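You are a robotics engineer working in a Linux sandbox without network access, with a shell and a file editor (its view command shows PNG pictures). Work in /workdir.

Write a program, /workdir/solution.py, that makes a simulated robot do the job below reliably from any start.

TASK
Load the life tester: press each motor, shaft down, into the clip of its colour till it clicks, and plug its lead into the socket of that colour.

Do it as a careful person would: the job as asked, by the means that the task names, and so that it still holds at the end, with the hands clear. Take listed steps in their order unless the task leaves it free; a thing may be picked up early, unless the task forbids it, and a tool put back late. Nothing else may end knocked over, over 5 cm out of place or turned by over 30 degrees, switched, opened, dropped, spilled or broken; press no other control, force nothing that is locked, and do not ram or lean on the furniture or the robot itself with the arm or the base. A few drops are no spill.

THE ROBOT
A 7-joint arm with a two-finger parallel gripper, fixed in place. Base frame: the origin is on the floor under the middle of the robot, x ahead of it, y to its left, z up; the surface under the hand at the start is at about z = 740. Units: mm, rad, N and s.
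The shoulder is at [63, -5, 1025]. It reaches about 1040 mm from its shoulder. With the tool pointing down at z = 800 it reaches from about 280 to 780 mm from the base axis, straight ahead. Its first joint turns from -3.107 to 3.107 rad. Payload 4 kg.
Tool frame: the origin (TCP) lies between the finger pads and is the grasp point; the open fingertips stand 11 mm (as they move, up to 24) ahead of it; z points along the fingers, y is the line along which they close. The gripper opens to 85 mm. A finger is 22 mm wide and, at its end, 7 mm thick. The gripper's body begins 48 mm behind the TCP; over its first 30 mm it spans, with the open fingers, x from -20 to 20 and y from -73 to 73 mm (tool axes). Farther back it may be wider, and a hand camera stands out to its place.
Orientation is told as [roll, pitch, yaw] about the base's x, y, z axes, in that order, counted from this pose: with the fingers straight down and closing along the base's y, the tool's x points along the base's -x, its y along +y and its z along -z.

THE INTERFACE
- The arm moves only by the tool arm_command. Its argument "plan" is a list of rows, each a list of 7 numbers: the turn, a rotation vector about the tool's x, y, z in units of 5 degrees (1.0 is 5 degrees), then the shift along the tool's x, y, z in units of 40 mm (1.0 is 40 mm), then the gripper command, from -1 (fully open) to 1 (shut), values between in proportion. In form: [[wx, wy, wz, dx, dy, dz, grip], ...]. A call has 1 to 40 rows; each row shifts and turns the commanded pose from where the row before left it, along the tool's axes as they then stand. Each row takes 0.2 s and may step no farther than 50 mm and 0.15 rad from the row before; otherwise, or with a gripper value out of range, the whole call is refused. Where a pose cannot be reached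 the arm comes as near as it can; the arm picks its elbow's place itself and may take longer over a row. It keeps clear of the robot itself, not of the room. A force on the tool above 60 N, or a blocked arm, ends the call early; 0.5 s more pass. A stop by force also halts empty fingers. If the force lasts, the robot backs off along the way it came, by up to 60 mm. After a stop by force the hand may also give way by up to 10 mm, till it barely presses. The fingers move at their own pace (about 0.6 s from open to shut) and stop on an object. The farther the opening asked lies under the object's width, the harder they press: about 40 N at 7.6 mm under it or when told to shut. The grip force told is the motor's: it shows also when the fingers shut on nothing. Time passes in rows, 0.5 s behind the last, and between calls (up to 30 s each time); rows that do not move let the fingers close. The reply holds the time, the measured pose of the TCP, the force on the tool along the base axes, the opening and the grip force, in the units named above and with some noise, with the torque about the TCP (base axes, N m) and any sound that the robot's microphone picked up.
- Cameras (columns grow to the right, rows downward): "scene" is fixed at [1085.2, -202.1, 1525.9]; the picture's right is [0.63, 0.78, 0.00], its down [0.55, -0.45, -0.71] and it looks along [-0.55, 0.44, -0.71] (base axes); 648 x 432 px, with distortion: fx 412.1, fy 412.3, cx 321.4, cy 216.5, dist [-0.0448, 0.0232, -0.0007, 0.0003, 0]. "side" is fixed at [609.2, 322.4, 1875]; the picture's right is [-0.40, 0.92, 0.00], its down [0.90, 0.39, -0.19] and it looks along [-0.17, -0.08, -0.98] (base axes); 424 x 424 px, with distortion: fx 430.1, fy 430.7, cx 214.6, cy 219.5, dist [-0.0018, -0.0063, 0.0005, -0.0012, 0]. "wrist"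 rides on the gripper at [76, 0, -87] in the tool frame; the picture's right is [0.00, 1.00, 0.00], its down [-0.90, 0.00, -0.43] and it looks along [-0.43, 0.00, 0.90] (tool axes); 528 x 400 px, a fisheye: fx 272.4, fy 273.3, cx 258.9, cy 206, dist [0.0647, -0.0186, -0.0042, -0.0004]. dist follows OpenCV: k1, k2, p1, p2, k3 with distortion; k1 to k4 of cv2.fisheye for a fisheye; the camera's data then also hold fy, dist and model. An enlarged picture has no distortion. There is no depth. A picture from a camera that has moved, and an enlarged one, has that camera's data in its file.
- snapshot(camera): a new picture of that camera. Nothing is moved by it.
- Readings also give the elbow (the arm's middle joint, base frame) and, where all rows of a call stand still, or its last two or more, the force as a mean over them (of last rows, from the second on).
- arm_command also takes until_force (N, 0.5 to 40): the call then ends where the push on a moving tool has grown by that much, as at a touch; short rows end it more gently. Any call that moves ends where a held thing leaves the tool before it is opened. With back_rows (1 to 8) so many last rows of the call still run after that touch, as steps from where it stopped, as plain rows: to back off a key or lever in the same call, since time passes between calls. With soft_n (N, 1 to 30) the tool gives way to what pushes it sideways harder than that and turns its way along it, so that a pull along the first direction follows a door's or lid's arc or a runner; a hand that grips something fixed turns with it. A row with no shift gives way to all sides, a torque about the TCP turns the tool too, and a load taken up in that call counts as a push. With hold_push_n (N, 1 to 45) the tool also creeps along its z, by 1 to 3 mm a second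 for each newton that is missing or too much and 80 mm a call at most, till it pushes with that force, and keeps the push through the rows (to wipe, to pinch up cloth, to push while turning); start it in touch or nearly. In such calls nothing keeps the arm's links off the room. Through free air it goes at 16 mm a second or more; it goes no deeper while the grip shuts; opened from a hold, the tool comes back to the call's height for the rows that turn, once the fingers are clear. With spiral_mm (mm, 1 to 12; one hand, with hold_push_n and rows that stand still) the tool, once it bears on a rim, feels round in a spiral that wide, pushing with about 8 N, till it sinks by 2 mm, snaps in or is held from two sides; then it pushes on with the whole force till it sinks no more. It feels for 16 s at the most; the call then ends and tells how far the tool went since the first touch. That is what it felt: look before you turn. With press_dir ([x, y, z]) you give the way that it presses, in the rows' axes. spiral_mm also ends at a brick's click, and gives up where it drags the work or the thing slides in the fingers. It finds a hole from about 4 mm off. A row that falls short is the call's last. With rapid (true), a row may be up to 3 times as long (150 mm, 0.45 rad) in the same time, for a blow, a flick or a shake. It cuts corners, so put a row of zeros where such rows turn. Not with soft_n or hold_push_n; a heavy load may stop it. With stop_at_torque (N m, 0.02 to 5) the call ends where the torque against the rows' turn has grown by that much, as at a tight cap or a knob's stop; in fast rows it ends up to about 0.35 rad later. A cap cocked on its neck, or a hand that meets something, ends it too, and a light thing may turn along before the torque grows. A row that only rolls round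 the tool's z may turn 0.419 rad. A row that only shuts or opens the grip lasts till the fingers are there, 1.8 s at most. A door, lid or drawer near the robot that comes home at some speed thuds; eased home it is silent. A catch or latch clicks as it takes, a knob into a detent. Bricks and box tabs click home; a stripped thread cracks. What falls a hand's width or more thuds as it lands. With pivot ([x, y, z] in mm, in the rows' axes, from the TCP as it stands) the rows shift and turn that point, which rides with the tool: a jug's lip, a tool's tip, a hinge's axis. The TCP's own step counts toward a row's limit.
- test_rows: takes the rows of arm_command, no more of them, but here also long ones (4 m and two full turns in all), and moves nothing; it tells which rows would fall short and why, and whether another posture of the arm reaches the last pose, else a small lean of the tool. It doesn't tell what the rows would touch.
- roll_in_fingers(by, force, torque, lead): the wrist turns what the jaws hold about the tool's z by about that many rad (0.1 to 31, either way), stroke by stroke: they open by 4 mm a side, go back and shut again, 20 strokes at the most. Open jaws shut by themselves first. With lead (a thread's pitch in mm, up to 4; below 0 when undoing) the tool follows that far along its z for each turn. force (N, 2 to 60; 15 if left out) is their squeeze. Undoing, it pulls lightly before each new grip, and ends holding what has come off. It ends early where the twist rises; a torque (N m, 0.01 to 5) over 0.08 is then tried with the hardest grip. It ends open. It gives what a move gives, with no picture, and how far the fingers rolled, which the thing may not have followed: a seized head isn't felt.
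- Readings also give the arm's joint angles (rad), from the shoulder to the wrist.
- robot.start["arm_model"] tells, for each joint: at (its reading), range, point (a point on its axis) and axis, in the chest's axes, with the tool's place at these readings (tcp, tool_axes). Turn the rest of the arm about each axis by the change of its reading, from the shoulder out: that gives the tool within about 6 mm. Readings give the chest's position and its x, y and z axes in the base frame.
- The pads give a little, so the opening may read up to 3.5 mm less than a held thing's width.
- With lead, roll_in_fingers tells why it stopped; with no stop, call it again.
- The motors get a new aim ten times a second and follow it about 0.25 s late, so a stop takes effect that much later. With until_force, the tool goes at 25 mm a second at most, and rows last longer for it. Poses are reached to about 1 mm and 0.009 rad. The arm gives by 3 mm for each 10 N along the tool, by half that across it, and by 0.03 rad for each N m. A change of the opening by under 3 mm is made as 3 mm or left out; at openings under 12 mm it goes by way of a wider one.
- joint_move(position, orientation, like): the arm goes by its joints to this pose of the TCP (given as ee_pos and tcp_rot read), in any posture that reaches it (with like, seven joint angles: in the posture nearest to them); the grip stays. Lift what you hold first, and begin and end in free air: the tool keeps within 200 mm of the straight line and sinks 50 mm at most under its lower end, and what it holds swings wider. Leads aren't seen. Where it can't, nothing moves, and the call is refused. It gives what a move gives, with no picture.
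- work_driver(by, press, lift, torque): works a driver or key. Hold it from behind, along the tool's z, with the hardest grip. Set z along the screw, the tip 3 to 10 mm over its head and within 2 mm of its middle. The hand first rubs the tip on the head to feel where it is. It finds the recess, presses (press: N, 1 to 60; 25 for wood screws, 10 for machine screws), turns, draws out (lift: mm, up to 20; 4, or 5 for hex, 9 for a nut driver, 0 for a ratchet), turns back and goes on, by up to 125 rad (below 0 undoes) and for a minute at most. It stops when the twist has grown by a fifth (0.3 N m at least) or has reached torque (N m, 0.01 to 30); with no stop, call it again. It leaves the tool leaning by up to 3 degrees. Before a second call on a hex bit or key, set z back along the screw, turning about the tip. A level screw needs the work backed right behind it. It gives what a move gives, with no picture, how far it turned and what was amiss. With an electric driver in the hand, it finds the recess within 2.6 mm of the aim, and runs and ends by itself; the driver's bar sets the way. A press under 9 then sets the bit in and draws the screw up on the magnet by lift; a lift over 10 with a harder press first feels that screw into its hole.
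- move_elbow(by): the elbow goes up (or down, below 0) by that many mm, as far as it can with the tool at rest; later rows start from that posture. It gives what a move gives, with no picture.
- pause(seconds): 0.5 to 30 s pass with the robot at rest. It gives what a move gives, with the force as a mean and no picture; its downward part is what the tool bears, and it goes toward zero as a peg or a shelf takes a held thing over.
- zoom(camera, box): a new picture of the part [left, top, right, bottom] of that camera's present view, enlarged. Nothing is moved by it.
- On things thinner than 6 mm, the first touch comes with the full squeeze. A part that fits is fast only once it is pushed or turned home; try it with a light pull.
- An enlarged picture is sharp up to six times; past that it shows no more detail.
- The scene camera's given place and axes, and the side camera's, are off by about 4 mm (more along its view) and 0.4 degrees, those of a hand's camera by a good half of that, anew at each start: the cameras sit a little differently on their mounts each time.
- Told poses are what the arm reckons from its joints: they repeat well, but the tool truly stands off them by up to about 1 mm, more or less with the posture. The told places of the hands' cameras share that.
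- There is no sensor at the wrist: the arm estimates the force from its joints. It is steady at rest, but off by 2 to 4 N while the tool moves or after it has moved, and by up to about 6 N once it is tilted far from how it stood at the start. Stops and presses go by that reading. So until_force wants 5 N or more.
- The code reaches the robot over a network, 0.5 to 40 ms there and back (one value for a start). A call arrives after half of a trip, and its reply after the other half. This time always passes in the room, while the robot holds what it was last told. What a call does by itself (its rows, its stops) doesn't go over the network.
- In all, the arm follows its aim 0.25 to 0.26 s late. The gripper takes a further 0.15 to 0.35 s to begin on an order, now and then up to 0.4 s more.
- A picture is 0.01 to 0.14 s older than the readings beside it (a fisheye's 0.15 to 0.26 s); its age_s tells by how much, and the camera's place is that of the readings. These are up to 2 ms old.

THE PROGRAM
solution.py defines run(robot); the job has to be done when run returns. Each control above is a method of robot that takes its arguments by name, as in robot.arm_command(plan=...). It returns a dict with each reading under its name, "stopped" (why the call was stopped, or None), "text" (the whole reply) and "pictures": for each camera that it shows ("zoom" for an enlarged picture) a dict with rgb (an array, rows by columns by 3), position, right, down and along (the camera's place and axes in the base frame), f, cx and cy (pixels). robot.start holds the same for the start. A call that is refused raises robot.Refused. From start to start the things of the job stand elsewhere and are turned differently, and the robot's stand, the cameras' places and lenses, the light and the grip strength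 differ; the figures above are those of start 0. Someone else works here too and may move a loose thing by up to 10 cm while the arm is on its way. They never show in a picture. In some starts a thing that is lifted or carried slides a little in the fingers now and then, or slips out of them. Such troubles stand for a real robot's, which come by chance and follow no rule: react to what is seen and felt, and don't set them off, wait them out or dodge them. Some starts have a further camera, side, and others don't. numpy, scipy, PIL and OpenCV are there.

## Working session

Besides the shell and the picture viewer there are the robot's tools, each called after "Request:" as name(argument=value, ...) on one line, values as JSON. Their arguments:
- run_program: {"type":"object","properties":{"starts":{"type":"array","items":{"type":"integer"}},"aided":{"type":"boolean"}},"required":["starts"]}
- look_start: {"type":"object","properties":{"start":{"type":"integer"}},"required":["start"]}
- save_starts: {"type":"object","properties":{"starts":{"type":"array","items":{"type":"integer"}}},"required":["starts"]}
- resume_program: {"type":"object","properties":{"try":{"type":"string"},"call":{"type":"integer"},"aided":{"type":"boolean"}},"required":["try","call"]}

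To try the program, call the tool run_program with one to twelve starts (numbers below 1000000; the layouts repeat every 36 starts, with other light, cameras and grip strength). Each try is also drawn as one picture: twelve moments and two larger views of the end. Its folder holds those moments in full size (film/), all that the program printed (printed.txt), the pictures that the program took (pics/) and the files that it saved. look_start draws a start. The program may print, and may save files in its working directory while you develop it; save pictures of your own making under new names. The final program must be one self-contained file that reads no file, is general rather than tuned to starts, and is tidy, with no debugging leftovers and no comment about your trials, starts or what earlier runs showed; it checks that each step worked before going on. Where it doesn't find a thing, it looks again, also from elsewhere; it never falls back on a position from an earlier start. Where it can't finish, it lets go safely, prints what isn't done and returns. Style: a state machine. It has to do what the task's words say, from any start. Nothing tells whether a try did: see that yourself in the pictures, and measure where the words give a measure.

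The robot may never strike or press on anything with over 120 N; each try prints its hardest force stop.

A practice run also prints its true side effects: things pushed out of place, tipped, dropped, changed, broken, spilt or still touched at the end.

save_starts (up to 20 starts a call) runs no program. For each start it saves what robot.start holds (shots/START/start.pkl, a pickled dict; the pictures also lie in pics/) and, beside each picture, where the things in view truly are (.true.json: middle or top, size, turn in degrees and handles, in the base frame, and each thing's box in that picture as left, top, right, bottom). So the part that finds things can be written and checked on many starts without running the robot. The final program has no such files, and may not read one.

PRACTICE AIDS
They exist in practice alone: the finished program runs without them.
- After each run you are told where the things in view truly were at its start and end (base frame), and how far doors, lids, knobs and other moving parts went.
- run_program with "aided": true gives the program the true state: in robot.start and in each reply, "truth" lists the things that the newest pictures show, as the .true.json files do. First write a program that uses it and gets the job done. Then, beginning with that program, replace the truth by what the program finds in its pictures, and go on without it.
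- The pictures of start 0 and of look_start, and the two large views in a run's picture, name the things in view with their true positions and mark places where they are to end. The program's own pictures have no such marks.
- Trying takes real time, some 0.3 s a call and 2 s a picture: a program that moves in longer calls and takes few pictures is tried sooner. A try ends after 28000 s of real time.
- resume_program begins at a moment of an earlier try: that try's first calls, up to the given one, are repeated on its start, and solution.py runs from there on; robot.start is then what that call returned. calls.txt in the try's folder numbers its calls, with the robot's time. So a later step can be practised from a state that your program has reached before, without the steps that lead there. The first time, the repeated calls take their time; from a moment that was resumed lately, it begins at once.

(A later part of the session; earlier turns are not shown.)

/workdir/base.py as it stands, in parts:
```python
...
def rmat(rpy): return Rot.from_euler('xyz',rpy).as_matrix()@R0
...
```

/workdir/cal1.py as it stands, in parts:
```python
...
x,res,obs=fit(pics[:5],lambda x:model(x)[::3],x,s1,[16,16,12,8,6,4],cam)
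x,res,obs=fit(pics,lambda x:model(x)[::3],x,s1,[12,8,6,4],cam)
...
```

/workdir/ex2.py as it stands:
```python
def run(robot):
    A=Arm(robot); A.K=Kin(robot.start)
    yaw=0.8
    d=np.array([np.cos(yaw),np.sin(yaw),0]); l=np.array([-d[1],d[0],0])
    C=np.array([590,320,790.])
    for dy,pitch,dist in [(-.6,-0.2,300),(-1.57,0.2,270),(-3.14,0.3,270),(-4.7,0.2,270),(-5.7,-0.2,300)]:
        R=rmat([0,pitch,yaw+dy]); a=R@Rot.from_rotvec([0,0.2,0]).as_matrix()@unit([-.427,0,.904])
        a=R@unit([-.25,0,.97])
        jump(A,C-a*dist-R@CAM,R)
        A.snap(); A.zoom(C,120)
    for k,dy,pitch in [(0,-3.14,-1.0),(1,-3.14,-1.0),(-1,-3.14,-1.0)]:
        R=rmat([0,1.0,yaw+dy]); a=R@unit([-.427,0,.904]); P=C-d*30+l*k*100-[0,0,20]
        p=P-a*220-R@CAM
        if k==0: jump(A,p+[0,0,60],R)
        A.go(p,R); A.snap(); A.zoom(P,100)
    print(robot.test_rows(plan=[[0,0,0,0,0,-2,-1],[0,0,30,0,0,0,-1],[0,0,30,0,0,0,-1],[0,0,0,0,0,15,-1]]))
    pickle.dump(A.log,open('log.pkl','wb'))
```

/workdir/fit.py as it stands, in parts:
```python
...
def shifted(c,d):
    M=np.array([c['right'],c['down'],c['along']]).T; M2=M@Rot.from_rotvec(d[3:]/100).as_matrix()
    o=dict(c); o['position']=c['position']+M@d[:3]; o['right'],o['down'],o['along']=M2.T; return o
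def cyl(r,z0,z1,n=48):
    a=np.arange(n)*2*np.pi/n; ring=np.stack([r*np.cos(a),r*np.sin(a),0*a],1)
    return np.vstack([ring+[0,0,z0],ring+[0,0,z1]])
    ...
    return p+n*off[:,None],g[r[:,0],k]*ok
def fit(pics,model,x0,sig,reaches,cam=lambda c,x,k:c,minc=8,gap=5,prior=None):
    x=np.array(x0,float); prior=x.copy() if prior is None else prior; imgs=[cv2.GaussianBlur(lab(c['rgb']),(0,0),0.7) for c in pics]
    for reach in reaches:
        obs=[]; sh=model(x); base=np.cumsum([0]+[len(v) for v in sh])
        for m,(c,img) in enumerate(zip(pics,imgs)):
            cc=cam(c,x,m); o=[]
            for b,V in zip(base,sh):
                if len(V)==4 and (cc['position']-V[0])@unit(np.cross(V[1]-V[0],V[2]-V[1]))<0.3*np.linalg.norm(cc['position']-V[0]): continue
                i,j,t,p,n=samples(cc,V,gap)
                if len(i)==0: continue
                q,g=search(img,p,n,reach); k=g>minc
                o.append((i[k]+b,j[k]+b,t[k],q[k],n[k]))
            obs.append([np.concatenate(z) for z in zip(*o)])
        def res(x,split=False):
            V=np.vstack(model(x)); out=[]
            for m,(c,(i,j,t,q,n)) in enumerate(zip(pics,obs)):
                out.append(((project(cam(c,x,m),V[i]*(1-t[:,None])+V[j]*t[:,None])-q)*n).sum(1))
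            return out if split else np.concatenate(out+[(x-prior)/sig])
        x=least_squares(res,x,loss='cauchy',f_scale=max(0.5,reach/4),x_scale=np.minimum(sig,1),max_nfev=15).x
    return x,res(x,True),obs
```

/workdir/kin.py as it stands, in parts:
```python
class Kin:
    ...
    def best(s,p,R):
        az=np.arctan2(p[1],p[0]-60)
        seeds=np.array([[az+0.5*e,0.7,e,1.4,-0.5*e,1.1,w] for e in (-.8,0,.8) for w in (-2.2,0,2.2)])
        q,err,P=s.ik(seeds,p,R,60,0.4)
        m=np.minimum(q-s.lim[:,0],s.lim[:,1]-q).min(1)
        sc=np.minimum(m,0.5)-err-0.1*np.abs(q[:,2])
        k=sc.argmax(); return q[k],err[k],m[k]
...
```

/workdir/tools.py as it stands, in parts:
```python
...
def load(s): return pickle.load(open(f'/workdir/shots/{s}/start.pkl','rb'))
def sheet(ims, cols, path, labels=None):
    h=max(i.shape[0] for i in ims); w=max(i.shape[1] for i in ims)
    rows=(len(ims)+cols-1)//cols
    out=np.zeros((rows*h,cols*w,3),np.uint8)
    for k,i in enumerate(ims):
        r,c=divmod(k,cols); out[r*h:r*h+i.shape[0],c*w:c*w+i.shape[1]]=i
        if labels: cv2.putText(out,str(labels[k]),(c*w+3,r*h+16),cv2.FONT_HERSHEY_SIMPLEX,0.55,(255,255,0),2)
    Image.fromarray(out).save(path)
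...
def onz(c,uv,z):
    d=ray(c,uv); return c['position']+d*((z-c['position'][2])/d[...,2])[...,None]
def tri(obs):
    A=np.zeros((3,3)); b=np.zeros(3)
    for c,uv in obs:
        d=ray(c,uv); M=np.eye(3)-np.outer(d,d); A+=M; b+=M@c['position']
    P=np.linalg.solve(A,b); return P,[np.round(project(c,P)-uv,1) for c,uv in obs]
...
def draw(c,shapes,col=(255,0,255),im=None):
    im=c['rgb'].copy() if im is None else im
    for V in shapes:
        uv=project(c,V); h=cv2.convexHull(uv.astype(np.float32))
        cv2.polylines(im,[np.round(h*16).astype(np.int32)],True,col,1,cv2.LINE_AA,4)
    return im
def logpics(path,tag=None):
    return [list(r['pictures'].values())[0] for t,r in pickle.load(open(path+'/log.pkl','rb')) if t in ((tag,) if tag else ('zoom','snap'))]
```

View /workdir/tmp/a.png

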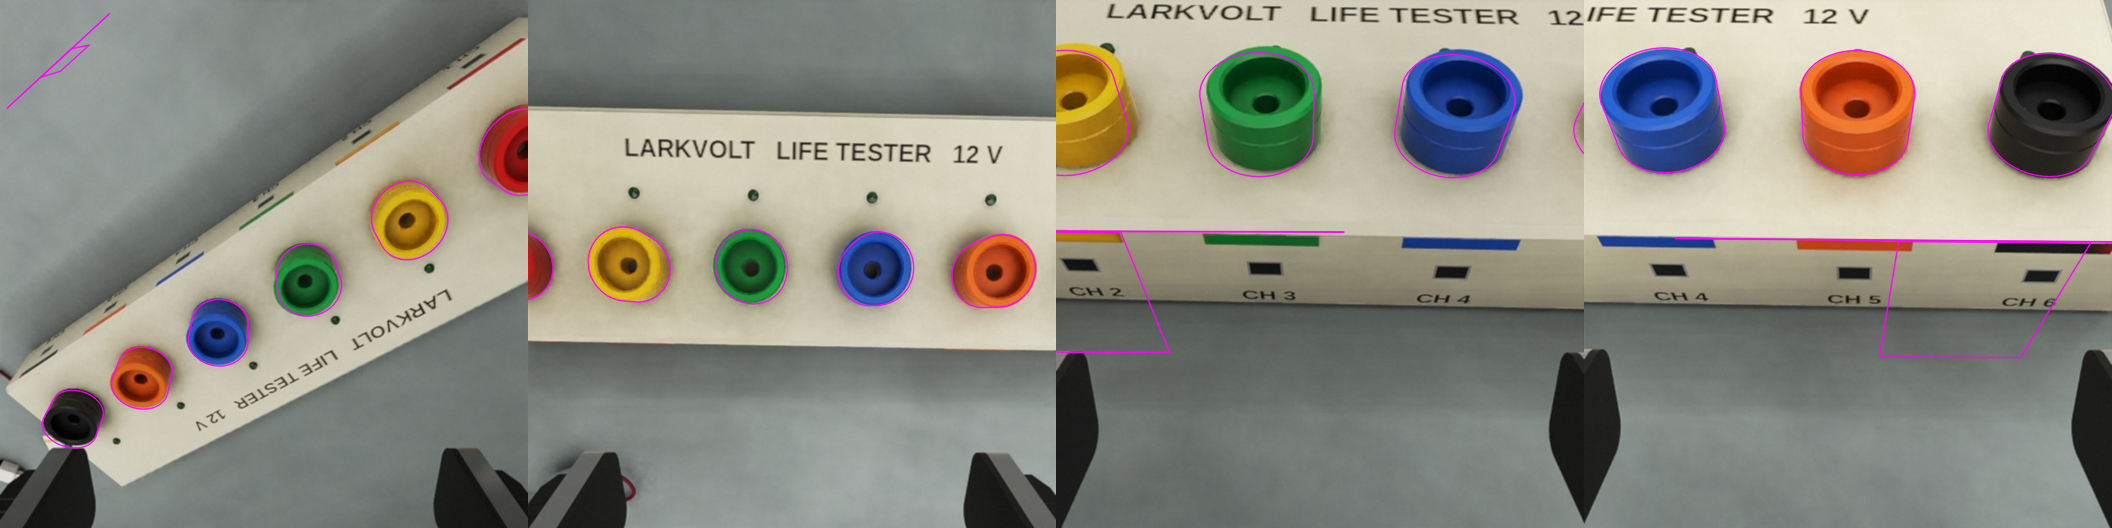

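```bash
cd /workdir; python3 - <<'E'
s=open('fit.py').read()
s=s.replace("""        x=least_squares(res,x,loss='cauchy',f_scale=max(0.5,reach/4),x_scale=np.minimum(sig,1),max_nfev=15).x
""","""        r=res(x); J=np.stack([(res(x+1e-3*e)-r)/1e-3 for e in np.eye(len(x))],1); dx=np.zeros(len(x))
        for _ in range(8):
            w=1/(1+((r+J@dx)/max(0.5,reach/3))**2)*wt; w[-len(x):]=1
            dx=-np.linalg.solve(J.T@(J*w[:,None]),J.T@(r*w))
        x=x+dx
""").replace("prior=None):","prior=None,wt=0.2):")
open('fit.py','w').write(s)
from tools import *
log=pickle.load(open('runs/005_start0/log.pkl','rb'))
for t,r in log:
    if t in('jm','go'): p=np.array(r['ee_pos']);R=rmat(r['tcp_rot'])
    elif t!='start':
        c=list(r['pictures'].values())[0]; print(t,R.T@(c['position']-p),R.T@c['along']*100,R.T@c['right']*100,c['age_s'],c['cx'],c['cy'],c['f'])
E
python3 cal1.py
```

```text
snap [ 75.57   0.55 -86.48] [-43.01  -0.16  90.28] [ -0.14 100.     0.11] 0.193 258.9 206.0 272.4
zoom [ 75.54   0.55 -86.68] [-43.07  -0.16  90.25] [ -0.15 100.     0.11] 0.209 263.6 383.4 498.8
snap [ 76.23   1.07 -86.46] [-42.92  -0.2   90.33] [ -0.14 100.01   0.15] 0.222 258.9 206.0 272.4
zoom [ 76.23   1.07 -86.46] [-42.92  -0.18  90.33] [ -0.12 100.01   0.14] 0.195 266.0 385.7 497.9
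snap [ 77.8    0.03 -86.  ] [-43.18  -0.14  90.2 ] [ -0.06 100.01   0.12] 0.198 258.9 206.0 272.4
zoom [ 77.77   0.03 -85.9 ] [-43.19  -0.14  90.19] [ -0.05 100.01   0.12] 0.214 266.0 388.1 497.1
snap [ 76.15  -1.2  -86.54] [-43.11  -0.03  90.23] [ -0.1  100.01  -0.  ] 0.217 258.9 206.0 272.4
zoom [ 76.21  -1.13 -86.53] [-43.11  -0.03  90.23] [ -0.1  100.01  -0.01] 0.224 266.0 385.7 497.9
snap [ 75.37   0.04 -86.2 ] [-42.91  -0.07  90.32] [ -0.24 100.    -0.04] 0.209 258.9 206.0 272.4
zoom [ 75.41   0.23 -86.21] [-42.9   -0.08  90.33] [ -0.27 100.    -0.04] 0.192 263.6 385.7 497.9
snap [ 76.77  -0.1  -85.51] [-43.03  -0.09  90.27] [ -0.45 100.    -0.12] 0.204 258.9 206.0 272.4
zoom [ 76.65  -0.18 -85.52] [-43.05  -0.13  90.25] [ -0.55 100.    -0.12] 0.22 266.2 266.5 665.3
snap [ 76.72  -0.12 -85.79] [-43.1   -0.11  90.23] [ -0.06 100.     0.1 ] 0.202 258.9 206.0 272.4
zoom [ 76.72  -0.12 -85.79] [-43.1   -0.11  90.23] [-0.06 99.99  0.11] 0.219 328.1 266.6 653.6
snap [ 76.72   0.25 -85.72] [-43.19   0.04  90.19] [ -0.15 100.    -0.11] 0.204 258.9 206.0 272.4
zoom [ 76.68   0.32 -85.78] [-43.19   0.12  90.19] [ -0.15 100.01  -0.2 ] 0.22 260.6 263.8 665.6
[582.95 344.71 803.  ] [626.83 300.45 803.  ] [539.14 387.99 803.  ]
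[602.12 320.31 806.76  79.47  17.52  20.32  38.   -41.     5.     3.5  -28.   -23.    18.     0.54  61.95  -1.4   -0.17   0.43  -0.27   0.79   0.64  -9.03   2.72   3.27   0.18   3.    -0.2 ]
[604.89 322.58 803.    78.63  17.5   20.    38.   -41.     5.     3.5  -28.   -23.    18.     0.5   61.95]
[602.15 320.41 806.83  79.43  17.52  20.38  38.96 -41.35   5.    -0.   -28.   -23.    18.     0.56  61.95] [-1.39 -0.17  0.38 -0.24  0.76  0.68] [-9.07  2.48  3.16  0.11  3.01 -0.29]
[1.38, 2.78, 0.87, 0.54, 1.0, 2.58, 0.51, 0.61]
[-0.2  -0.69 -1.  ] 0.5966101853861303
[-2.23 -1.02  0.86] 0.5346461749813931
[-0.13  0.46  0.4 ] 0.6119314962238437
[0.05 0.34 0.32] 0.4883221741679887
[-0.63  0.2   1.65] 0.3273891833539393
[ 0.05 -1.59  2.77] 1.3547362451219918
[-1.18 -1.51  1.27] 1.0541377602781155
[-0.75 -1.02  0.99] 1.0591599710700537
```

```bash
cd /workdir; sed -i 's/A.snap(); A.zoom(C,120)/A.snap(); A.take(robot.pause(seconds=0.5),"pause"); A.snap(); A.zoom(C,120)/; s/A.snap(); A.zoom(P,100)/A.snap(); A.take(robot.pause(seconds=0.5),"pause"); A.snap(); A.zoom(P,100)/; s/l\*k\*100/l*k*70/' ex2.py; cat base.py kin.py ex2.py > solution.py
```

```text
(no output)
```

Request:
run_program(starts=[0], aided=true)

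```text
start 0: the program ran to its end; ended at 40 s after 42 calls; force stops 0; side effects: none; picture: runs/006_start0/film.png
truly, at the start (base frame, mm): motor lead middle [442.0, 634.0, 749.0]; red test motor middle [443.0, 686.0, 752.0], turned -8.0 degrees; red-banded plug middle [451.0, 565.0, 746.0], turned -43.0 degrees; motor lead middle [726.0, 103.0, 751.0]; yellow test motor middle [683.0, 53.0, 752.0], turned -59.0 degrees; yellow-banded plug middle [796.0, 176.0, 746.0], turned -73.0 degrees; motor lead middle [386.0, 353.0, 745.0]; green test motor middle [394.0, 330.0, 752.0], turned 67.0 degrees; green-banded plug middle [402.0, 451.0, 746.0], turned -23.0 degrees; motor lead middle [801.0, 3.0, 745.0]; blue test motor middle [770.0, -36.0, 752.0], turned 35.0 degrees; blue-banded plug middle [882.0, 89.0, 746.0], turned -46.0 degrees; motor lead middle [272.0, 536.0, 744.0]; orange test motor middle [238.0, 496.0, 752.0], turned 71.0 degrees; orange-banded plug middle [351.0, 619.0, 746.0], turned -51.0 degrees; motor lead middle [773.0, 28.0, 743.0]
truly, at the end (base frame, mm): motor lead middle [442.0, 634.0, 749.0]; red test motor middle [443.0, 686.0, 752.0], turned -8.0 degrees; red-banded plug middle [451.0, 565.0, 746.0], turned -43.0 degrees; motor lead middle [726.0, 103.0, 751.0]; yellow test motor middle [683.0, 53.0, 752.0], turned -59.0 degrees; yellow-banded plug middle [796.0, 176.0, 746.0], turned -73.0 degrees; motor lead middle [386.0, 353.0, 745.0]; green test motor middle [394.0, 330.0, 752.0], turned 67.0 degrees; green-banded plug middle [402.0, 451.0, 746.0], turned -23.0 degrees; motor lead middle [801.0, 3.0, 745.0]; blue test motor middle [770.0, -36.0, 752.0], turned 35.0 degrees; blue-banded plug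 middle [882.0, 89.0, 746.0], turned -46.0 degrees; motor lead middle [272.0, 536.0, 744.0]; orange test motor middle [238.0, 496.0, 752.0], turned 71.0 degrees; orange-banded plug middle [351.0, 619.0, 746.0], turned -51.0 degrees; motor lead middle [773.0, 28.0, 743.0]
0, 749.0], 'corners': [[450.0, 718.0, 751.0], [426.0, 549.0, 755.0], [434.0, 549.0, 747.0], [463.0, 713.0, 747.0]], 'top_z': 760.0}, {'name': 'red test motor', 'centre': [443.0, 686.0, 752.0], 'size': [25.0, 25.0, 38.0], 'yaw': -8.0, 'tilt': 90, 'foot_top_z': [738.0, 767.0]}, {'name': 'red-banded plug', 'centre': [451.0, 565.0, 746.0], 'size': [15.0, 12.0, 29.0], 'yaw': -43.0, 'tilt': 90, 'foot_top_z': [740.0, 752.0]}, {'name': 'motor lead', 'centre': [726.0, 103.0, 751.0], 'corners': [[771.0, 168.0, 746.0], [701.0, 64.0, 752.0], [723.0, 48.0, 758.0], [782.0, 172.0, 746.0]], 'top_z': 769.0}, {'name': 'yellow test motor', 'centre': [683.0, 53.0, 752.0], 'size': [25.0, 25.0, 38.0], 'yaw': -59.0, 'tilt': 90, 'foot_top_z': [738.0, 767.0]}, {'name': 'yellow-banded plug', 'centre': [796.0, 176.0, 746.0], 'size': [15.0, 12.0, 29.0], 'yaw': -73.0, 'tilt': 90, 'foot_top_z': [740.0, 752.0]}, {'name': 'motor lead', 'centre': [386.0, 353.0, 745.0], 'corners': [[361.0, 388.0, 742.0], [406.0, 301.0, 742.0], [426.0, 301.0, 751.0], [396.0, 438.0, 746.0]], 'top_z': 753.0}, {'name': 'green test motor', 'centre': [394.0, 330.0, 752.0], 'size': [25.0, 25.0, 38.0], 'yaw': 67.0, 'tilt': 90, 'foot_top_z': [735.0, 770.0]}, {'name': 'green-banded plug', 'centre': [402.0, 451.0, 746.0], 'size': [15.0, 12.0, 29.0], 'yaw': -23.0, 'tilt': 90, 'foot_top_z': [740.0, 752.0]}, {'name': 'motor lead', 'centre': [801.0, 3.0, 745.0], 'corners': [[872.0, 79.0, 746.0], [756.0, -41.0, 747.0], [781.0, -65.0, 755.0], [872.0, 79.0, 746.0]], 'top_z':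 755.0}, {'name': 'blue test motor', 'centre': [770.0, -36.0, 752.0], 'size': [25.0, 25.0, 38.0], 'yaw': 35.0, 'tilt': 90, 'foot_top_z': [735.0, 770.0]}, {'name': 'blue-banded plug', 'centre': [882.0, 89.0, 746.0], 'size': [15.0, 12.0, 29.0], 'yaw': -46.0, 'tilt': 90, 'foot_top_z': [740.0, 752.0]}, {'name': 'motor lead', 'centre': [272.0, 536.0, 744.0], 'corners': [[341.0, 611.0, 746.0], [227.0, 494.0, 741.0], [259.0, 478.0, 751.0], [341.0, 611.0, 746.0]], 'top_z': 752.0}, {'name': 'orange test motor', 'centre': [238.0, 496.0, 752.0], 'size': [25.0, 25.0, 38.0], 'yaw': 71.0, 'tilt': 90, 'foot_top_z': [738.0, 767.0]}, {'name': 'orange-banded plug', 'centre': [351.0, 619.0, 746.0], 'size': [15.0, 12.0, 29.0], 'yaw': -51.0, 'tilt': 90, 'foot_top_z': [740.0, 752.0]}, {'name': 'motor lead', 'centre': [773.0, 28.0, 743.0], 'corners': [[838.0, 116.0, 746.0], [708.0, -33.0, 751.0], [716.0, -38.0, 744.0], [838.0, 116.0, 746.0]], 'top_z': 752.0}], 'pictures': {}}
```

```bash
cd /workdir; sed -i 's/005_start0/006_start0/' cal1.py; python3 cal1.py; python3 - <<'E'
from tools import *
P=logpics('runs/006_start0','snap')
for a,b in zip(P[::2],P[1::2]):
    g=lambda c:cv2.cvtColor(c['rgb'],cv2.COLOR_RGB2GRAY).astype(np.float32)[20:230,120:400]
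    print(cv2.phaseCorrelate(g(a),g(b))[0],b['position']-a['position'])
E
```

```text
[582.69 345.14 803.  ] [626.78 300.94 803.  ] [538.66 388.38 803.  ]
[602.57 319.94 808.27  78.77  17.6   20.64  38.   -41.     5.     3.5  -28.   -23.    18.     0.52  62.07  -1.24  -0.12  -0.11   0.3    1.05   0.07 -11.28   3.96   2.81   0.63   3.56   0.59]
[604.74 323.04 803.    78.93  17.5   20.    38.   -41.     5.     3.5  -28.   -23.    18.     0.5   62.07]
[602.73 320.05 808.01  78.77  17.64  20.77  38.14 -37.87   2.17   5.18 -28.   -23.    18.     0.58  62.07] [-0.97 -0.14 -0.14  0.34  0.92 -0.06] [-11.05   4.82   2.85   0.97   3.47   0.47]
[2.58, 2.63, 1.34, 1.04, 0.48, 0.88, 0.65, 0.61]
[-1.43 -0.65 -2.25] 0.6187949630968612
[-2.88 -0.76 -0.92] 0.37224012579660104
[-0.95  0.44  0.47] 0.7141621333732366
[ 0.16  0.78 -0.16] 0.4497664056447362
[-0.37 -0.3   0.85] 0.49413899037642106
[ 0.76  0.47 -0.18] 0.9607815986637183
[ 0.37  0.11 -0.39] 0.644259891728137
[ 0.47  0.12 -0.34] 0.6578957179582983
(0.2887657928334022, -0.5641867278861952) [-0.3 -0.1  0.5]
(-0.017816735702893993, -0.08155536881827175) [-0.2  0.   0.5]
(0.1042663361627092, -0.4612190335435997) [ 0.   0.1 -0.1]
(-0.06414562707371374, -0.29272693354798207) [0.  0.  0.1]
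(0.016931963606623412, 0.008642500743150094) [ 0.   0.  -0.3]
(0.03534113902531999, 1.3176053372645669) [-0.1  0.  -0.1]
(0.18759665553460536, 0.32221175846474637) [ 0.2 -0.2  0. ]
(-0.10266290670483613, 0.03386405374233448) [ 0.1  0.  -0.1]
```

```bash
cd /workdir; cat > cal2.py <<'E'
from tools import *
pics=logpics('runs/006_start0','zoom')+logpics('runs/006_start0','snap')[1::2]
def model(x):
    c=x[:3]; R=Rot.from_euler('z',x[3]/100).as_matrix(); r,h,face,sz,sw,sh,tz0,tz1,tw,ch=x[4:14]
    out=[]
    for k in range(6):
        o=np.array([0,(2.5-k)*x[14]+x[15+k],0])
        out.append(np.vstack([cyl(r,-h,-ch),cyl(r-ch,0,0)])+o)
    return [v@R.T+c for v in out]
x0=np.r_[603,321,806,79,17.5,20,38,-41,5,3.5,-28,-23,18,0.5,62,np.zeros(6),np.zeros(6)]
ims=[]
for c in pics:
    d,r,_=fit([c],lambda d:[v+d for v in model(x0)],np.zeros(3),np.ones(3)*15,[20,16,12,8,6,4,3,3] if 'model' not in c else [10,8,6,4,3,2])
    e,r2,_=fit([c],lambda e:[v+d for v in model(x0)],np.zeros(6),np.ones(6)*15,[4,4,3,3],lambda c,e,k:shifted(c,e))
    print(d,np.median(np.abs(r[0])).round(2),e,np.median(np.abs(r2[0])).round(2))
    ims.append(draw(c,model(x0)))
sheet([ims[k] for k in (0,1,3,5)],4,'tmp/a.png')
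E
python3 cal2.py
```

```text
[-4.5  -1.9   0.19] 0.7 [-2.78 -7.01 -0.76 -2.35  0.96  0.19] 0.43
[-4.05  1.7   2.97] 0.66 [ 2.79 -2.97 -0.58 -1.11 -0.96 -0.7 ] 0.55
[1.35 1.06 3.02] 0.64 [ 1.4   1.12  0.15  0.44 -0.32 -0.8 ] 0.53
[ 0.19 -3.3   2.38] 0.62 [-0.63 -1.63 -0.37 -0.58  0.36 -0.44] 0.56
[-1.53 -3.    0.66] 0.61 [ 1.66 -5.02 -0.33 -1.67 -0.41 -1.22] 0.43
[ 2.93 -2.29  5.45] 0.77 [  6.02 -12.48  -2.94  -5.75  -2.51  -0.97] 0.53
[ 3.07 -2.51  5.02] 0.72 [  4.28 -12.32  -3.02  -5.68  -1.76  -0.77] 0.52
[ 2.61 -2.11  4.78] 0.83 [  2.53 -13.98  -3.21  -6.48  -0.97  -0.72] 0.62
[-4.69 -2.3   0.19] 0.4 [ 0.71 -1.81 -0.37 -0.67 -0.06 -0.73] 0.19
[-4.81  1.75  1.96] 0.32 [ 0.7  -2.35 -0.28 -0.83 -0.2  -0.56] 0.22
[1.09 1.72 2.4 ] 0.37 [-0.88 -0.53 -0.16 -0.22  0.46 -0.64] 0.16
[ 0.86 -3.12  1.73] 0.28 [ 0.64  0.06  0.11  0.04 -0.14 -0.64] 0.21
[-1.23 -3.51  0.06] 0.28 [ 0.21 -0.07  0.01  0.04  0.07 -0.62] 0.1
[ 3.46 -1.41  5.  ] 0.39 [ 2.32 -2.75 -0.74 -1.3  -0.81 -0.68] 0.15
[ 2.94 -2.16  5.06] 0.33 [ 2.48 -1.6  -1.54 -0.98 -0.92 -0.7 ] 0.16
[ 3.38 -0.86  4.34] 0.41 [ 1.81 -3.26 -0.24 -1.34 -0.6  -0.76] 0.14
```

View /workdir/tmp/a.png

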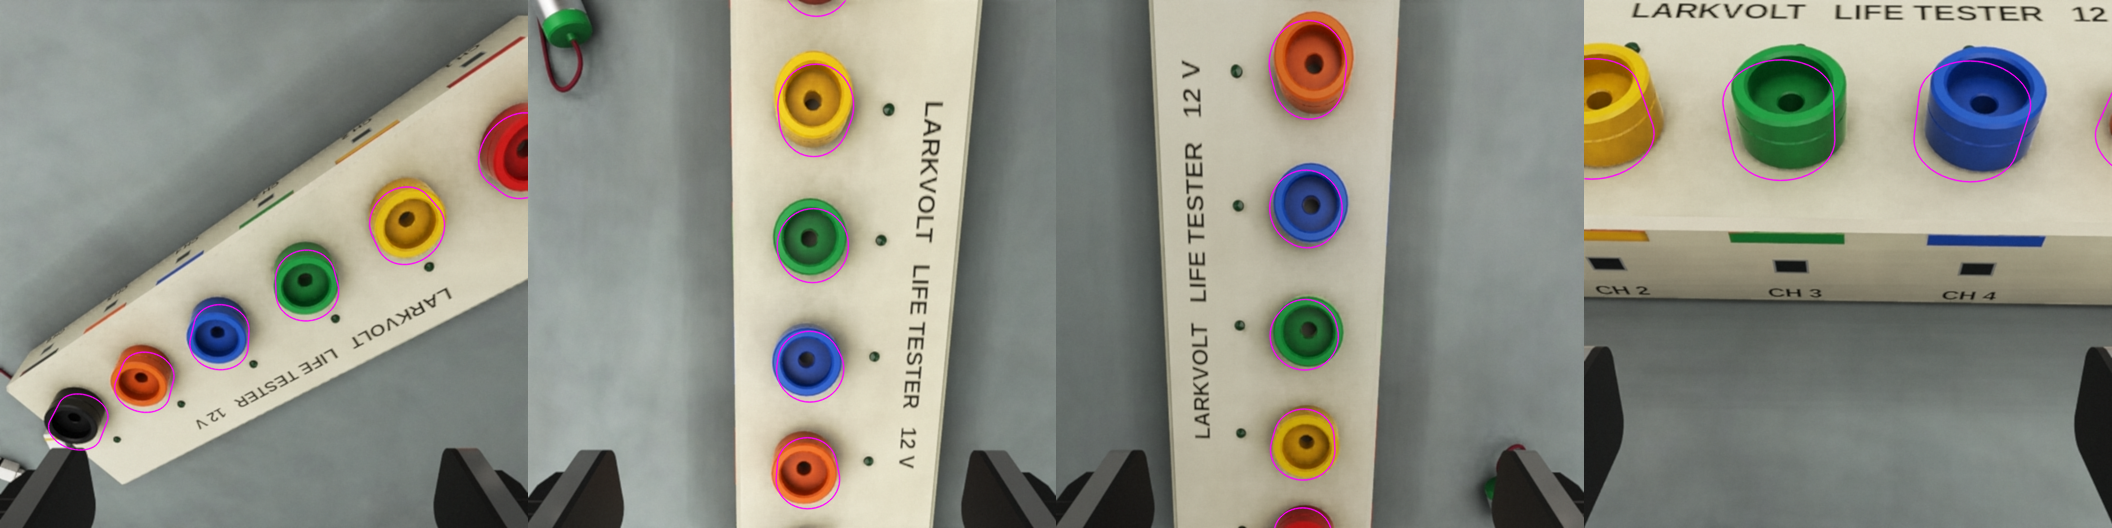

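```bash
cd /workdir; sed -i 's/^    print(robot.test_rows.*$//' ex2.py; python3 - <<'E'
from tools import *
for run in ['006_start0','004_start0']:
    log=pickle.load(open(f'runs/{run}/log.pkl','rb'))
    A=[];b=[];last=None
    for t,r in log:
        if 'ee_pos' in r: p=np.array(r['ee_pos']);R=rmat(r['tcp_rot']);last=t
        elif last=='pause' or run[:3]=='004':
            c=list(r['pictures'].values())[0]; A.append(np.c_[R,np.eye(3)]); b.append(c['position']-p)
    x=np.linalg.lstsq(np.vstack(A),np.concatenate(b),rcond=None)[0]; print(x); print((np.vstack(A)@x-np.concatenate(b)).reshape(-1,3)[::2].T)
log=pickle.load(open(f'runs/006_start0/log.pkl','rb'))
print([k for k in log[2][1]],log[2][1]['text'][:100])
print([(r['ee_pos'],r['tcp_rot']) for t,r in log if 'ee_pos' in r][:9])
E
```

```text
[ 76.34   0.01 -86.68   0.67   0.92  -0.27]
[[-0.02 -0.19 -0.01  0.16  0.11  0.15 -0.14 -0.05]
 [ 0.19  0.02 -0.15 -0.12  0.09 -0.3   0.38 -0.06]
 [-0.    0.06 -0.15 -0.04  0.21 -0.03 -0.01 -0.04]]
[ 76.42  -0.13 -86.75   0.62   0.98  -0.29]
[[ 0.04  0.28 -0.12 -0.08 -0.01 -0.03]
 [-0.16 -0.16  0.26 -0.34  0.1   0.17]
 [ 0.2   0.06  0.01 -0.09  0.21 -0.19]]
['stopped', 'text', 'taken', 'truth', 'pictures'] taken
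[([370.6, 267.2, 1104.4], [0.004, 0.002, 0.002]), ([550.9, 312.5, 988.9], [-0.003, -0.195, 0.197]), ([550.8, 312.3, 989.9], [-0.004, -0.198, 0.197]), ([620.7, 289.7, 959.3], [-0.004, 0.202, -0.768]), ([620.6, 289.7, 959.7], [-0.002, 0.202, -0.768]), ([548.5, 276.8, 954.3], [0.0, 0.299, -2.335]), ([548.5, 276.8, 954.1], [0.0, 0.299, -2.335]), ([559.0, 349.5, 959.4], [0.0, 0.204, 2.384]), ([558.9, 349.5, 959.6], [0.0, 0.202, 2.384])]
```

```bash
cd /workdir; cat > cal3.py <<'E'
from tools import *
Z=logpics('runs/006_start0','zoom');S=logpics('runs/006_start0','snap')[1::2]
pics=Z+S
def model(x):
    c=x[:3]; R=Rot.from_euler('z',x[3]/100).as_matrix(); r,h,face,sz,sw,sh,tz0,tz1,tw,ch=x[4:14]
    out=[]
    for k in range(6):
        o=np.array([0,(2.5-k)*x[14]+x[15+k],0])
        out.append(np.vstack([cyl(r,-h,-ch),cyl(r-ch,0,0)])+o)
        out.append(np.array([[-face,-sw,sz-sh],[-face,-sw,sz+sh],[-face,sw,sz+sh],[-face,sw,sz-sh]])+o)
        out.append(np.array([[-face,-tw,tz0],[-face,-tw,tz1],[-face,tw,tz1],[-face,tw,tz0]])+o)
    return [v@R.T+c for v in out]
x0=np.r_[601,320,807,78.3,17.5,20,38,-41,5,3.5,-27,-21,18,0.5,62,np.zeros(6),np.zeros(6),np.zeros(24)]
sig=np.r_[np.ones(4)*10,np.ones(11)*.01,np.ones(6)*.01,np.ones(3)*2.3,np.ones(3)*.4,np.ones(24)*.5]
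def cam(c,x,k):
    c=shifted(c,x[21:27]); c['position']=c['position']+x[27+3*(k%8):30+3*(k%8)]; return c
clips=lambda x:model(x)[::3]
x,res,obs=fit(pics,clips,x0,sig,[12,10,8,6,4,3],cam,wt=.05)
print(x[:15],x[21:27]);print(x[27:].reshape(-1,3).T)
sig[4:6]=2; sig[13]=.5;sig[14:21]=.5
p=x0.copy()
x,res,obs=fit(pics,clips,x,sig,[3,3,2],cam,wt=.05,prior=p)
sig[6:13]=1
x,res,obs=fit(pics,model,x,sig,[6,5,4,3,3,2],cam,wt=.05,prior=p)
print(x[:15],x[15:21],x[21:27]);print(x[27:].reshape(-1,3).T); print([round(float(np.median(np.abs(r))),2) for r in res])
sheet([draw(cam(pics[k],x,k),model(x)) for k in (0,2,5)],3,'tmp/a.png')
np.save('tmp/cal0.npy',x)
E
python3 cal3.py
```

```text
[602.26 319.16 808.83  78.28  17.5   20.    38.   -41.     5.     3.5  -27.   -21.    18.     0.5   62.  ] [-2.09  2.48  0.06 -0.32  0.29  0.15]
[[ 0.63  1.24  0.77  0.31 -0.51 -0.96 -0.71 -0.78]
 [ 0.53 -0.13 -0.96 -1.23 -0.74  0.75  1.25  0.53]
 [ 0.48  0.04 -0.01  0.   -0.3  -0.25  0.08 -0.05]]
[602.39 319.12 808.68  78.27  17.63  20.27  38.86 -39.5    4.86   2.64 -25.3  -25.    18.     0.33  61.75] [-0.    0.01 -0.11 -0.06  0.15  0.  ] [-2.12  2.42  0.76 -0.27  0.28  0.05]
[[ 0.79  0.89  0.68  0.25 -0.46 -0.84 -0.47 -0.85]
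 [ 0.51 -0.05 -0.83 -1.04 -0.68  0.55  0.94  0.6 ]
 [ 0.45  0.07  0.   -0.04 -0.38 -0.21  0.2  -0.09]]
[0.42, 1.53, 1.27, 1.11, 0.55, 0.39, 0.38, 0.29, 0.57, 1.17, 0.89, 0.54, 0.35, 0.35, 0.37, 0.43]
```

View /workdir/tmp/a.png

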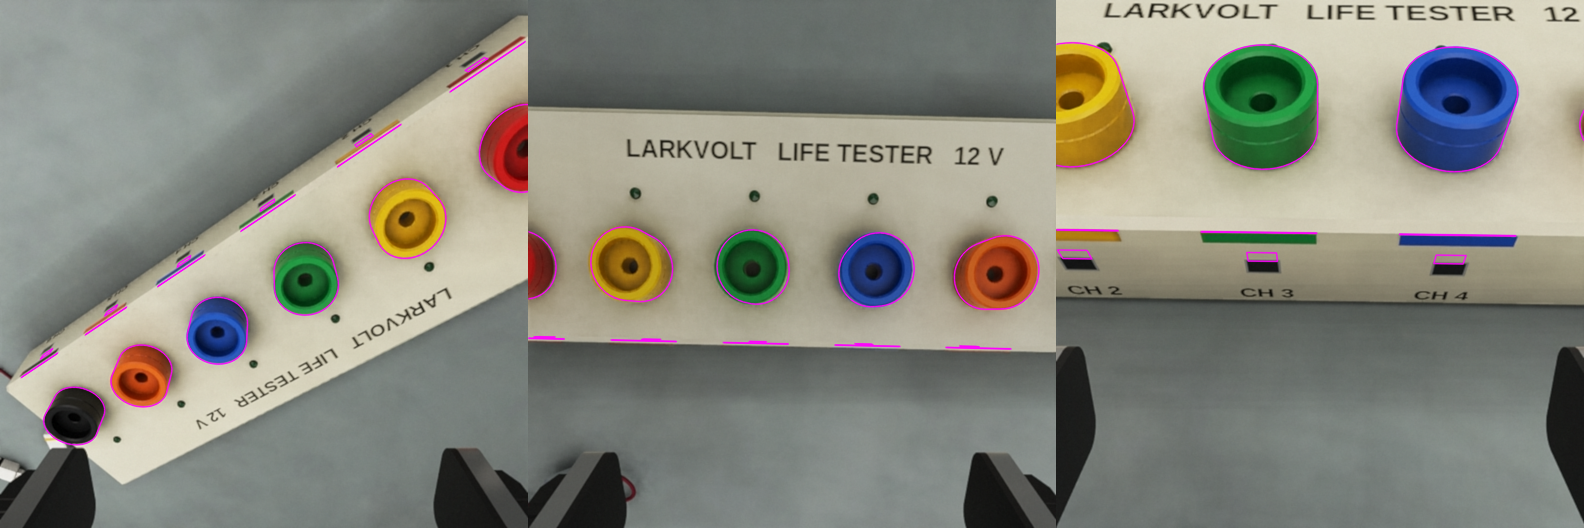

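```bash
cd /workdir; cat >> tools.py <<'E'
exec(open('/workdir/kin.py').read())
E
python3 - <<'E'
from tools import *
K=Kin(load(0))
for r in (520,620,720):
  for pitch in (0,-0.25):
    out=[]
    for dy in (0,0.15,0.3,0.5):
        q,e,m=K.best(np.array([r,0,780.]),rmat([0,pitch,dy])); out.append(f'{np.round(q,1)} {e:.0f} {m:.2f}')
    print(r,pitch,' | '.join(out))
ims=[]
for s,box in [(10,(350,120,560,330)),(12,(200,20,380,200)),(6,(90,40,270,220)),(9,(50,50,230,230))]:
    im=load(s)['pictures']['scene']['rgb'][box[1]:box[3],box[0]:box[2]]; ims.append(cv2.resize(((im/255.)**0.5*255).astype(np.uint8),(420,420),interpolation=cv2.INTER_CUBIC))
sheet(ims,4,'tmp/a.png')
E
```

```text
520 0 [ 0.4  0.8  0.7  1.8 -0.7  0.8 -2.5] 0 0.54 | [ 0.4  0.8  0.6  1.8 -0.6  0.7 -2.4] 0 0.61 | [ 0.3  0.8  0.5  1.8 -0.5  0.7 -2.4] 0 0.68 | [ 0.2  0.7  0.4  1.8 -0.4  0.7 -2.3] 0 0.72
520 -0.25 [-0.3  0.7 -0.4  2.1  1.   0.3  2.2] 0 0.48 | [-0.4  0.7 -0.6  2.   1.   0.4  2.4] 0 0.48 | [ 0.1  0.6  0.2  2.1 -0.8  0.3 -2. ] 0 0.47 | [-0.   0.6  0.1  2.  -0.7  0.3 -1.9] 0 0.50
620 0 [-0.4  1.  -0.7  1.4  0.7  1.   2.6] 0 0.43 | [ 0.3  0.9  0.6  1.4 -0.6  1.  -2.6] 0 0.50 | [ 0.3  0.9  0.5  1.4 -0.5  0.9 -2.5] 0 0.58 | [ 0.2  0.9  0.4  1.4 -0.4  0.9 -2.4] 0 0.69
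620 -0.25 [ 0.4  0.8  0.6  1.7 -0.8  0.6 -2.4] 0 0.62 | [ 0.3  0.8  0.5  1.7 -0.8  0.5 -2.3] 0 0.73 | [ 0.2  0.8  0.3  1.7 -0.7  0.5 -2.2] 0 0.82 | [ 0.1  0.8  0.2  1.7 -0.6  0.5 -2.1] 0 0.85
720 0 [ 0.3  1.2  0.7  0.9 -0.7  1.3 -2.8] 0 0.25 | [ 0.2  1.1  0.6  0.9 -0.6  1.2 -2.7] 0 0.35 | [ 0.2  1.1  0.5  0.9 -0.5  1.2 -2.6] 0 0.45 | [ 0.1  1.1  0.3  0.9 -0.3  1.2 -2.5] 0 0.58
720 -0.25 [ 0.3  1.   0.7  1.3 -0.8  0.8 -2.6] 0 0.46 | [ 0.2  1.   0.5  1.3 -0.7  0.8 -2.5] 0 0.56 | [ 0.2  1.   0.4  1.3 -0.6  0.8 -2.4] 0 0.67 | [ 0.1  1.   0.3  1.3 -0.5  0.8 -2.2] 0 0.81
```

View /workdir/tmp/a.png

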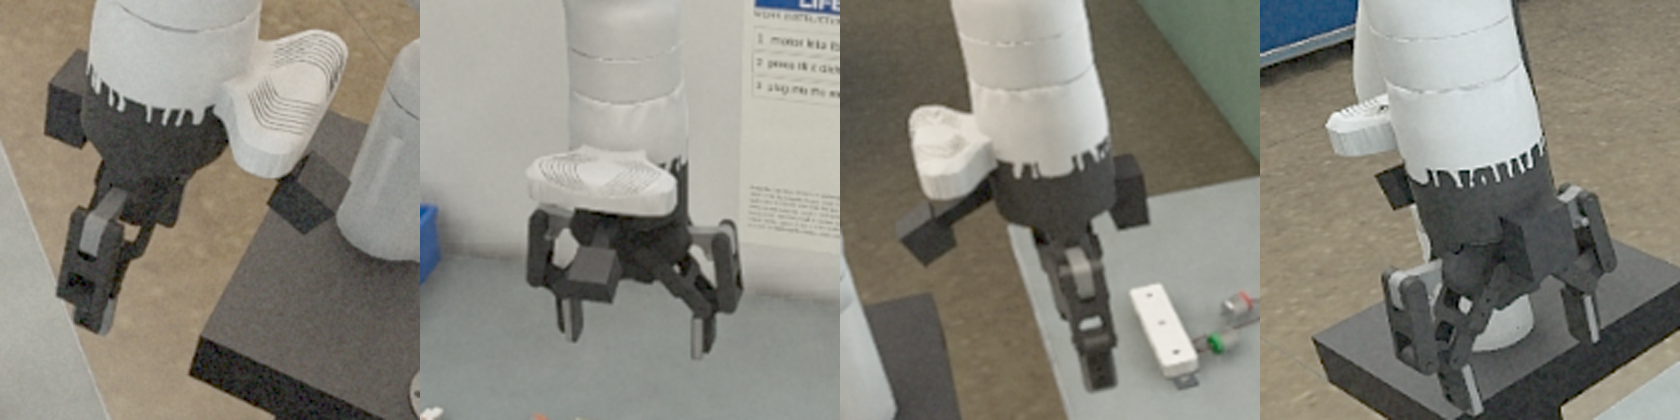

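```bash
cd /workdir; cat > cal4.py <<'E'
from tools import *
exec(open('cal3.py').read().split('x0=')[0])
x3=np.load('tmp/cal0.npy')
pics=[Z[k] for k in (0,2,4,5,6,7)]+[S[k] for k in (5,6,7)]+logpics('runs/004_start0','zoom')[-3:-1]+[logpics('runs/004_start0','snap')[0]]
n=len(pics)
x0=np.r_[x3[:4],17.6,20.2,38.9,-45.5,5,3.5,-30,-25,18,0.5,61.8,np.zeros(6),np.zeros(6*n)]
sig=np.r_[np.ones(4)*.1,np.ones(11)*.01,np.ones(6)*.01,np.tile([3,3,3,1,1,1],n)]
cam=lambda c,x,k:shifted(shifted(c,x3[21:27]),x[21+6*k:27+6*k])
x,res,obs=fit(pics,lambda x:model(x)[::3],x0,sig,[10,8,6,4,3],cam)
sig[4:14]=1; sig[14]=.3
x,res,obs=fit(pics,model,x,sig,[6,5,4,3,3,2,2],cam,prior=x0)
print(x[:15]); print(x[21:].reshape(-1,6)); print([round(float(np.median(np.abs(r))),2) for r in res])
sheet([draw(cam(pics[k],x,k),model(x)) for k in (3,10,11)],3,'tmp/a.png')
E
python3 cal4.py
```

```text
[602.39 319.12 808.68  78.27  17.78  20.49  39.98 -44.16   5.19   3.66 -30.02 -24.13  17.96   0.73  61.83]
[[ 1.25  0.12  0.09 -0.33 -0.27  0.11]
 [ 1.8  -0.27  0.2  -0.11  0.08  0.06]
 [ 1.3   0.08 -0.62  0.45 -0.28  0.06]
 [-0.08  0.95  0.14  0.2  -0.51 -0.09]
 [ 0.09  0.67  0.16  0.41 -0.62 -0.11]
 [ 0.14  0.92 -0.15  0.22 -0.52 -0.16]
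 [ 0.16  0.78  0.12 -0.04 -0.46 -0.09]
 [ 0.15  0.23  0.18  0.03 -0.5  -0.09]
 [-0.08  0.77 -0.49 -0.04 -0.25 -0.16]
 [-0.25  0.41  0.38 -0.58 -0.1   0.26]
 [-0.64 -0.09  0.43 -0.1  -0.35  0.4 ]
 [ 1.58  1.85  0.14 -0.6  -0.58 -0.02]]
[0.12, 0.11, 0.1, 0.11, 0.1, 0.09, 0.22, 0.23, 0.26, 0.27, 0.21, 0.3]
```

View /workdir/tmp/a.png

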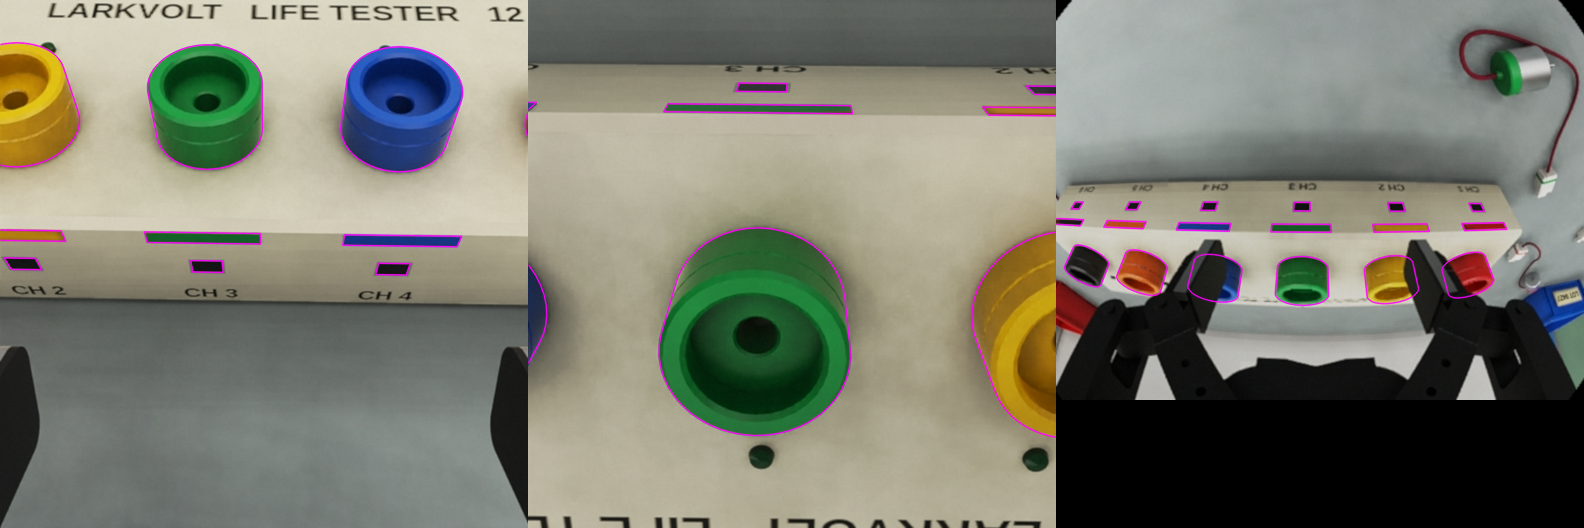

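```bash
cd /workdir; cat > cal5.py <<'E'
from tools import *
x3=np.load('tmp/cal0.npy')
Z=logpics('runs/004_start0','zoom')
def box(x0,x1,w,h,c):
    return np.array([[x,sy*(w-c*a),sz*(h-c*b)] for sy in(-1,1) for sz in(-1,1) for x,a,b in [(x0,1,1),(x1,1,1),(x0+c,0,1),(x0+c,1,0),(x1-c,0,1),(x1-c,1,0)]])
def plug(x):
    R=Rot.from_euler('z',x[3]/100).as_matrix(); L,w,h,c,nl,nw,nh,nc,b0,b1=x[4:14]
    return [v@R.T+x[:3] for v in [box(-L,0,w,h,c),box(-1,nl,nw,nh,nc)]]
pics=Z[:4];n=4
x0=np.r_[401.6,454,746,117,21,7.5,6,1,8,4.5,3,.7,-17.5,-14.5,np.zeros(6*n)]
sig=np.r_[3,3,.1,5,np.ones(10)*.01,np.tile([1,1,.5,.3,.3,.3],n)]
cam=lambda c,x,k:shifted(shifted(c,x3[21:27]),x[14+6*k:20+6*k])
x,res,obs=fit(pics,plug,x0,sig,[30,20,10,8,6,4,3],cam,minc=4)
sig[4:14]=.4
x,res,obs=fit(pics,plug,x,sig,[5,4,3,3,2,2],cam,prior=x0,minc=4)
print(x[:14]); print(x[14:].reshape(-1,6)); print([round(float(np.median(np.abs(r))),2) for r in res])
ims=[draw(cam(pics[k],x,k),plug(x)) for k in (0,2)]
c=cam(pics[0],x,0); R=Rot.from_euler('z',x[3]/100).as_matrix(); print('band',(onz(c,[[290,97],[290,128]],752.1)-x[:3])@R)
def motor(x):
    a=np.array([np.cos(x[3]/100),np.sin(x[3]/100),0]); R=np.array([[0,0,1],np.cross(a,[0,0,1]),a]).T; rc,lc,r,L,c1,c2,sl,sr=x[4:12]
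    return [v@R.T+x[:3] for v in [np.vstack([cyl(rc-c1,0,0),cyl(rc,c1,lc)]),np.vstack([cyl(r,lc,L-c2),cyl(r-c2,L,L)]),cyl(sr,L+2,sl)]]
pics=Z[4:7];n=3
x0=np.r_[409,323,752.4,157,12.4,6,12.2,26,1,1.2,38,1,np.zeros(6*n)]
sig=np.r_[3,3,.1,5,np.ones(8)*.01,np.tile([1,1,.5,.3,.3,.3],n)]
cam=lambda c,x,k:shifted(shifted(c,x3[21:27]),x[12+6*k:18+6*k])
x,res,obs=fit(pics,motor,x0,sig,[30,20,10,8,6,4,3],cam,minc=4)
sig[4:12]=.4
x,res,obs=fit(pics,motor,x,sig,[5,4,3,3,2,2],cam,prior=x0,minc=4)
print(x[:12]); print(x[12:].reshape(-1,6)); print([round(float(np.median(np.abs(r))),2) for r in res])
ims+=[draw(cam(pics[k],x,k),motor(x)) for k in (0,1)]
print('grommet',tri([(cam(pics[0],x,0),[110,260]),(cam(pics[1],x,1),[141,159])]))
sheet(ims,4,'tmp/a.png')
E
python3 cal5.py
```

```text
[403.81 456.32 745.99 117.92  20.62   7.38   5.91   1.03   7.82   4.45   3.01   0.75 -17.5  -14.5 ]
[[ 0.12 -0.54 -0.24  0.07 -0.01  0.13]
 [ 0.05  0.85  0.09 -0.1   0.01 -0.2 ]
 [-0.19 -0.2  -0.32  0.05 -0.07 -0.  ]
 [ 0.44 -0.49  0.31  0.05  0.06  0.05]]
[0.1, 0.12, 0.16, 0.14]
band [[-17.08   0.03   6.11]
 [-14.41  -0.04   6.11]]
[408.42 320.77 752.4  131.01  12.34   5.93  12.17  26.     1.03   1.2   38.     1.  ]
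[[ 0.36  1.34 -0.   -0.19  0.05 -0.04]
 [-0.07 -0.33  0.01  0.05 -0.   -0.02]
 [-0.86 -0.21 -0.01  0.03 -0.11 -0.03]]
[0.69, 0.34, 0.74]
grommet (array([414.22, 321.4 , 749.41]), [array([ 2.9, -6.3]), array([-6. ,  3.4])])
```

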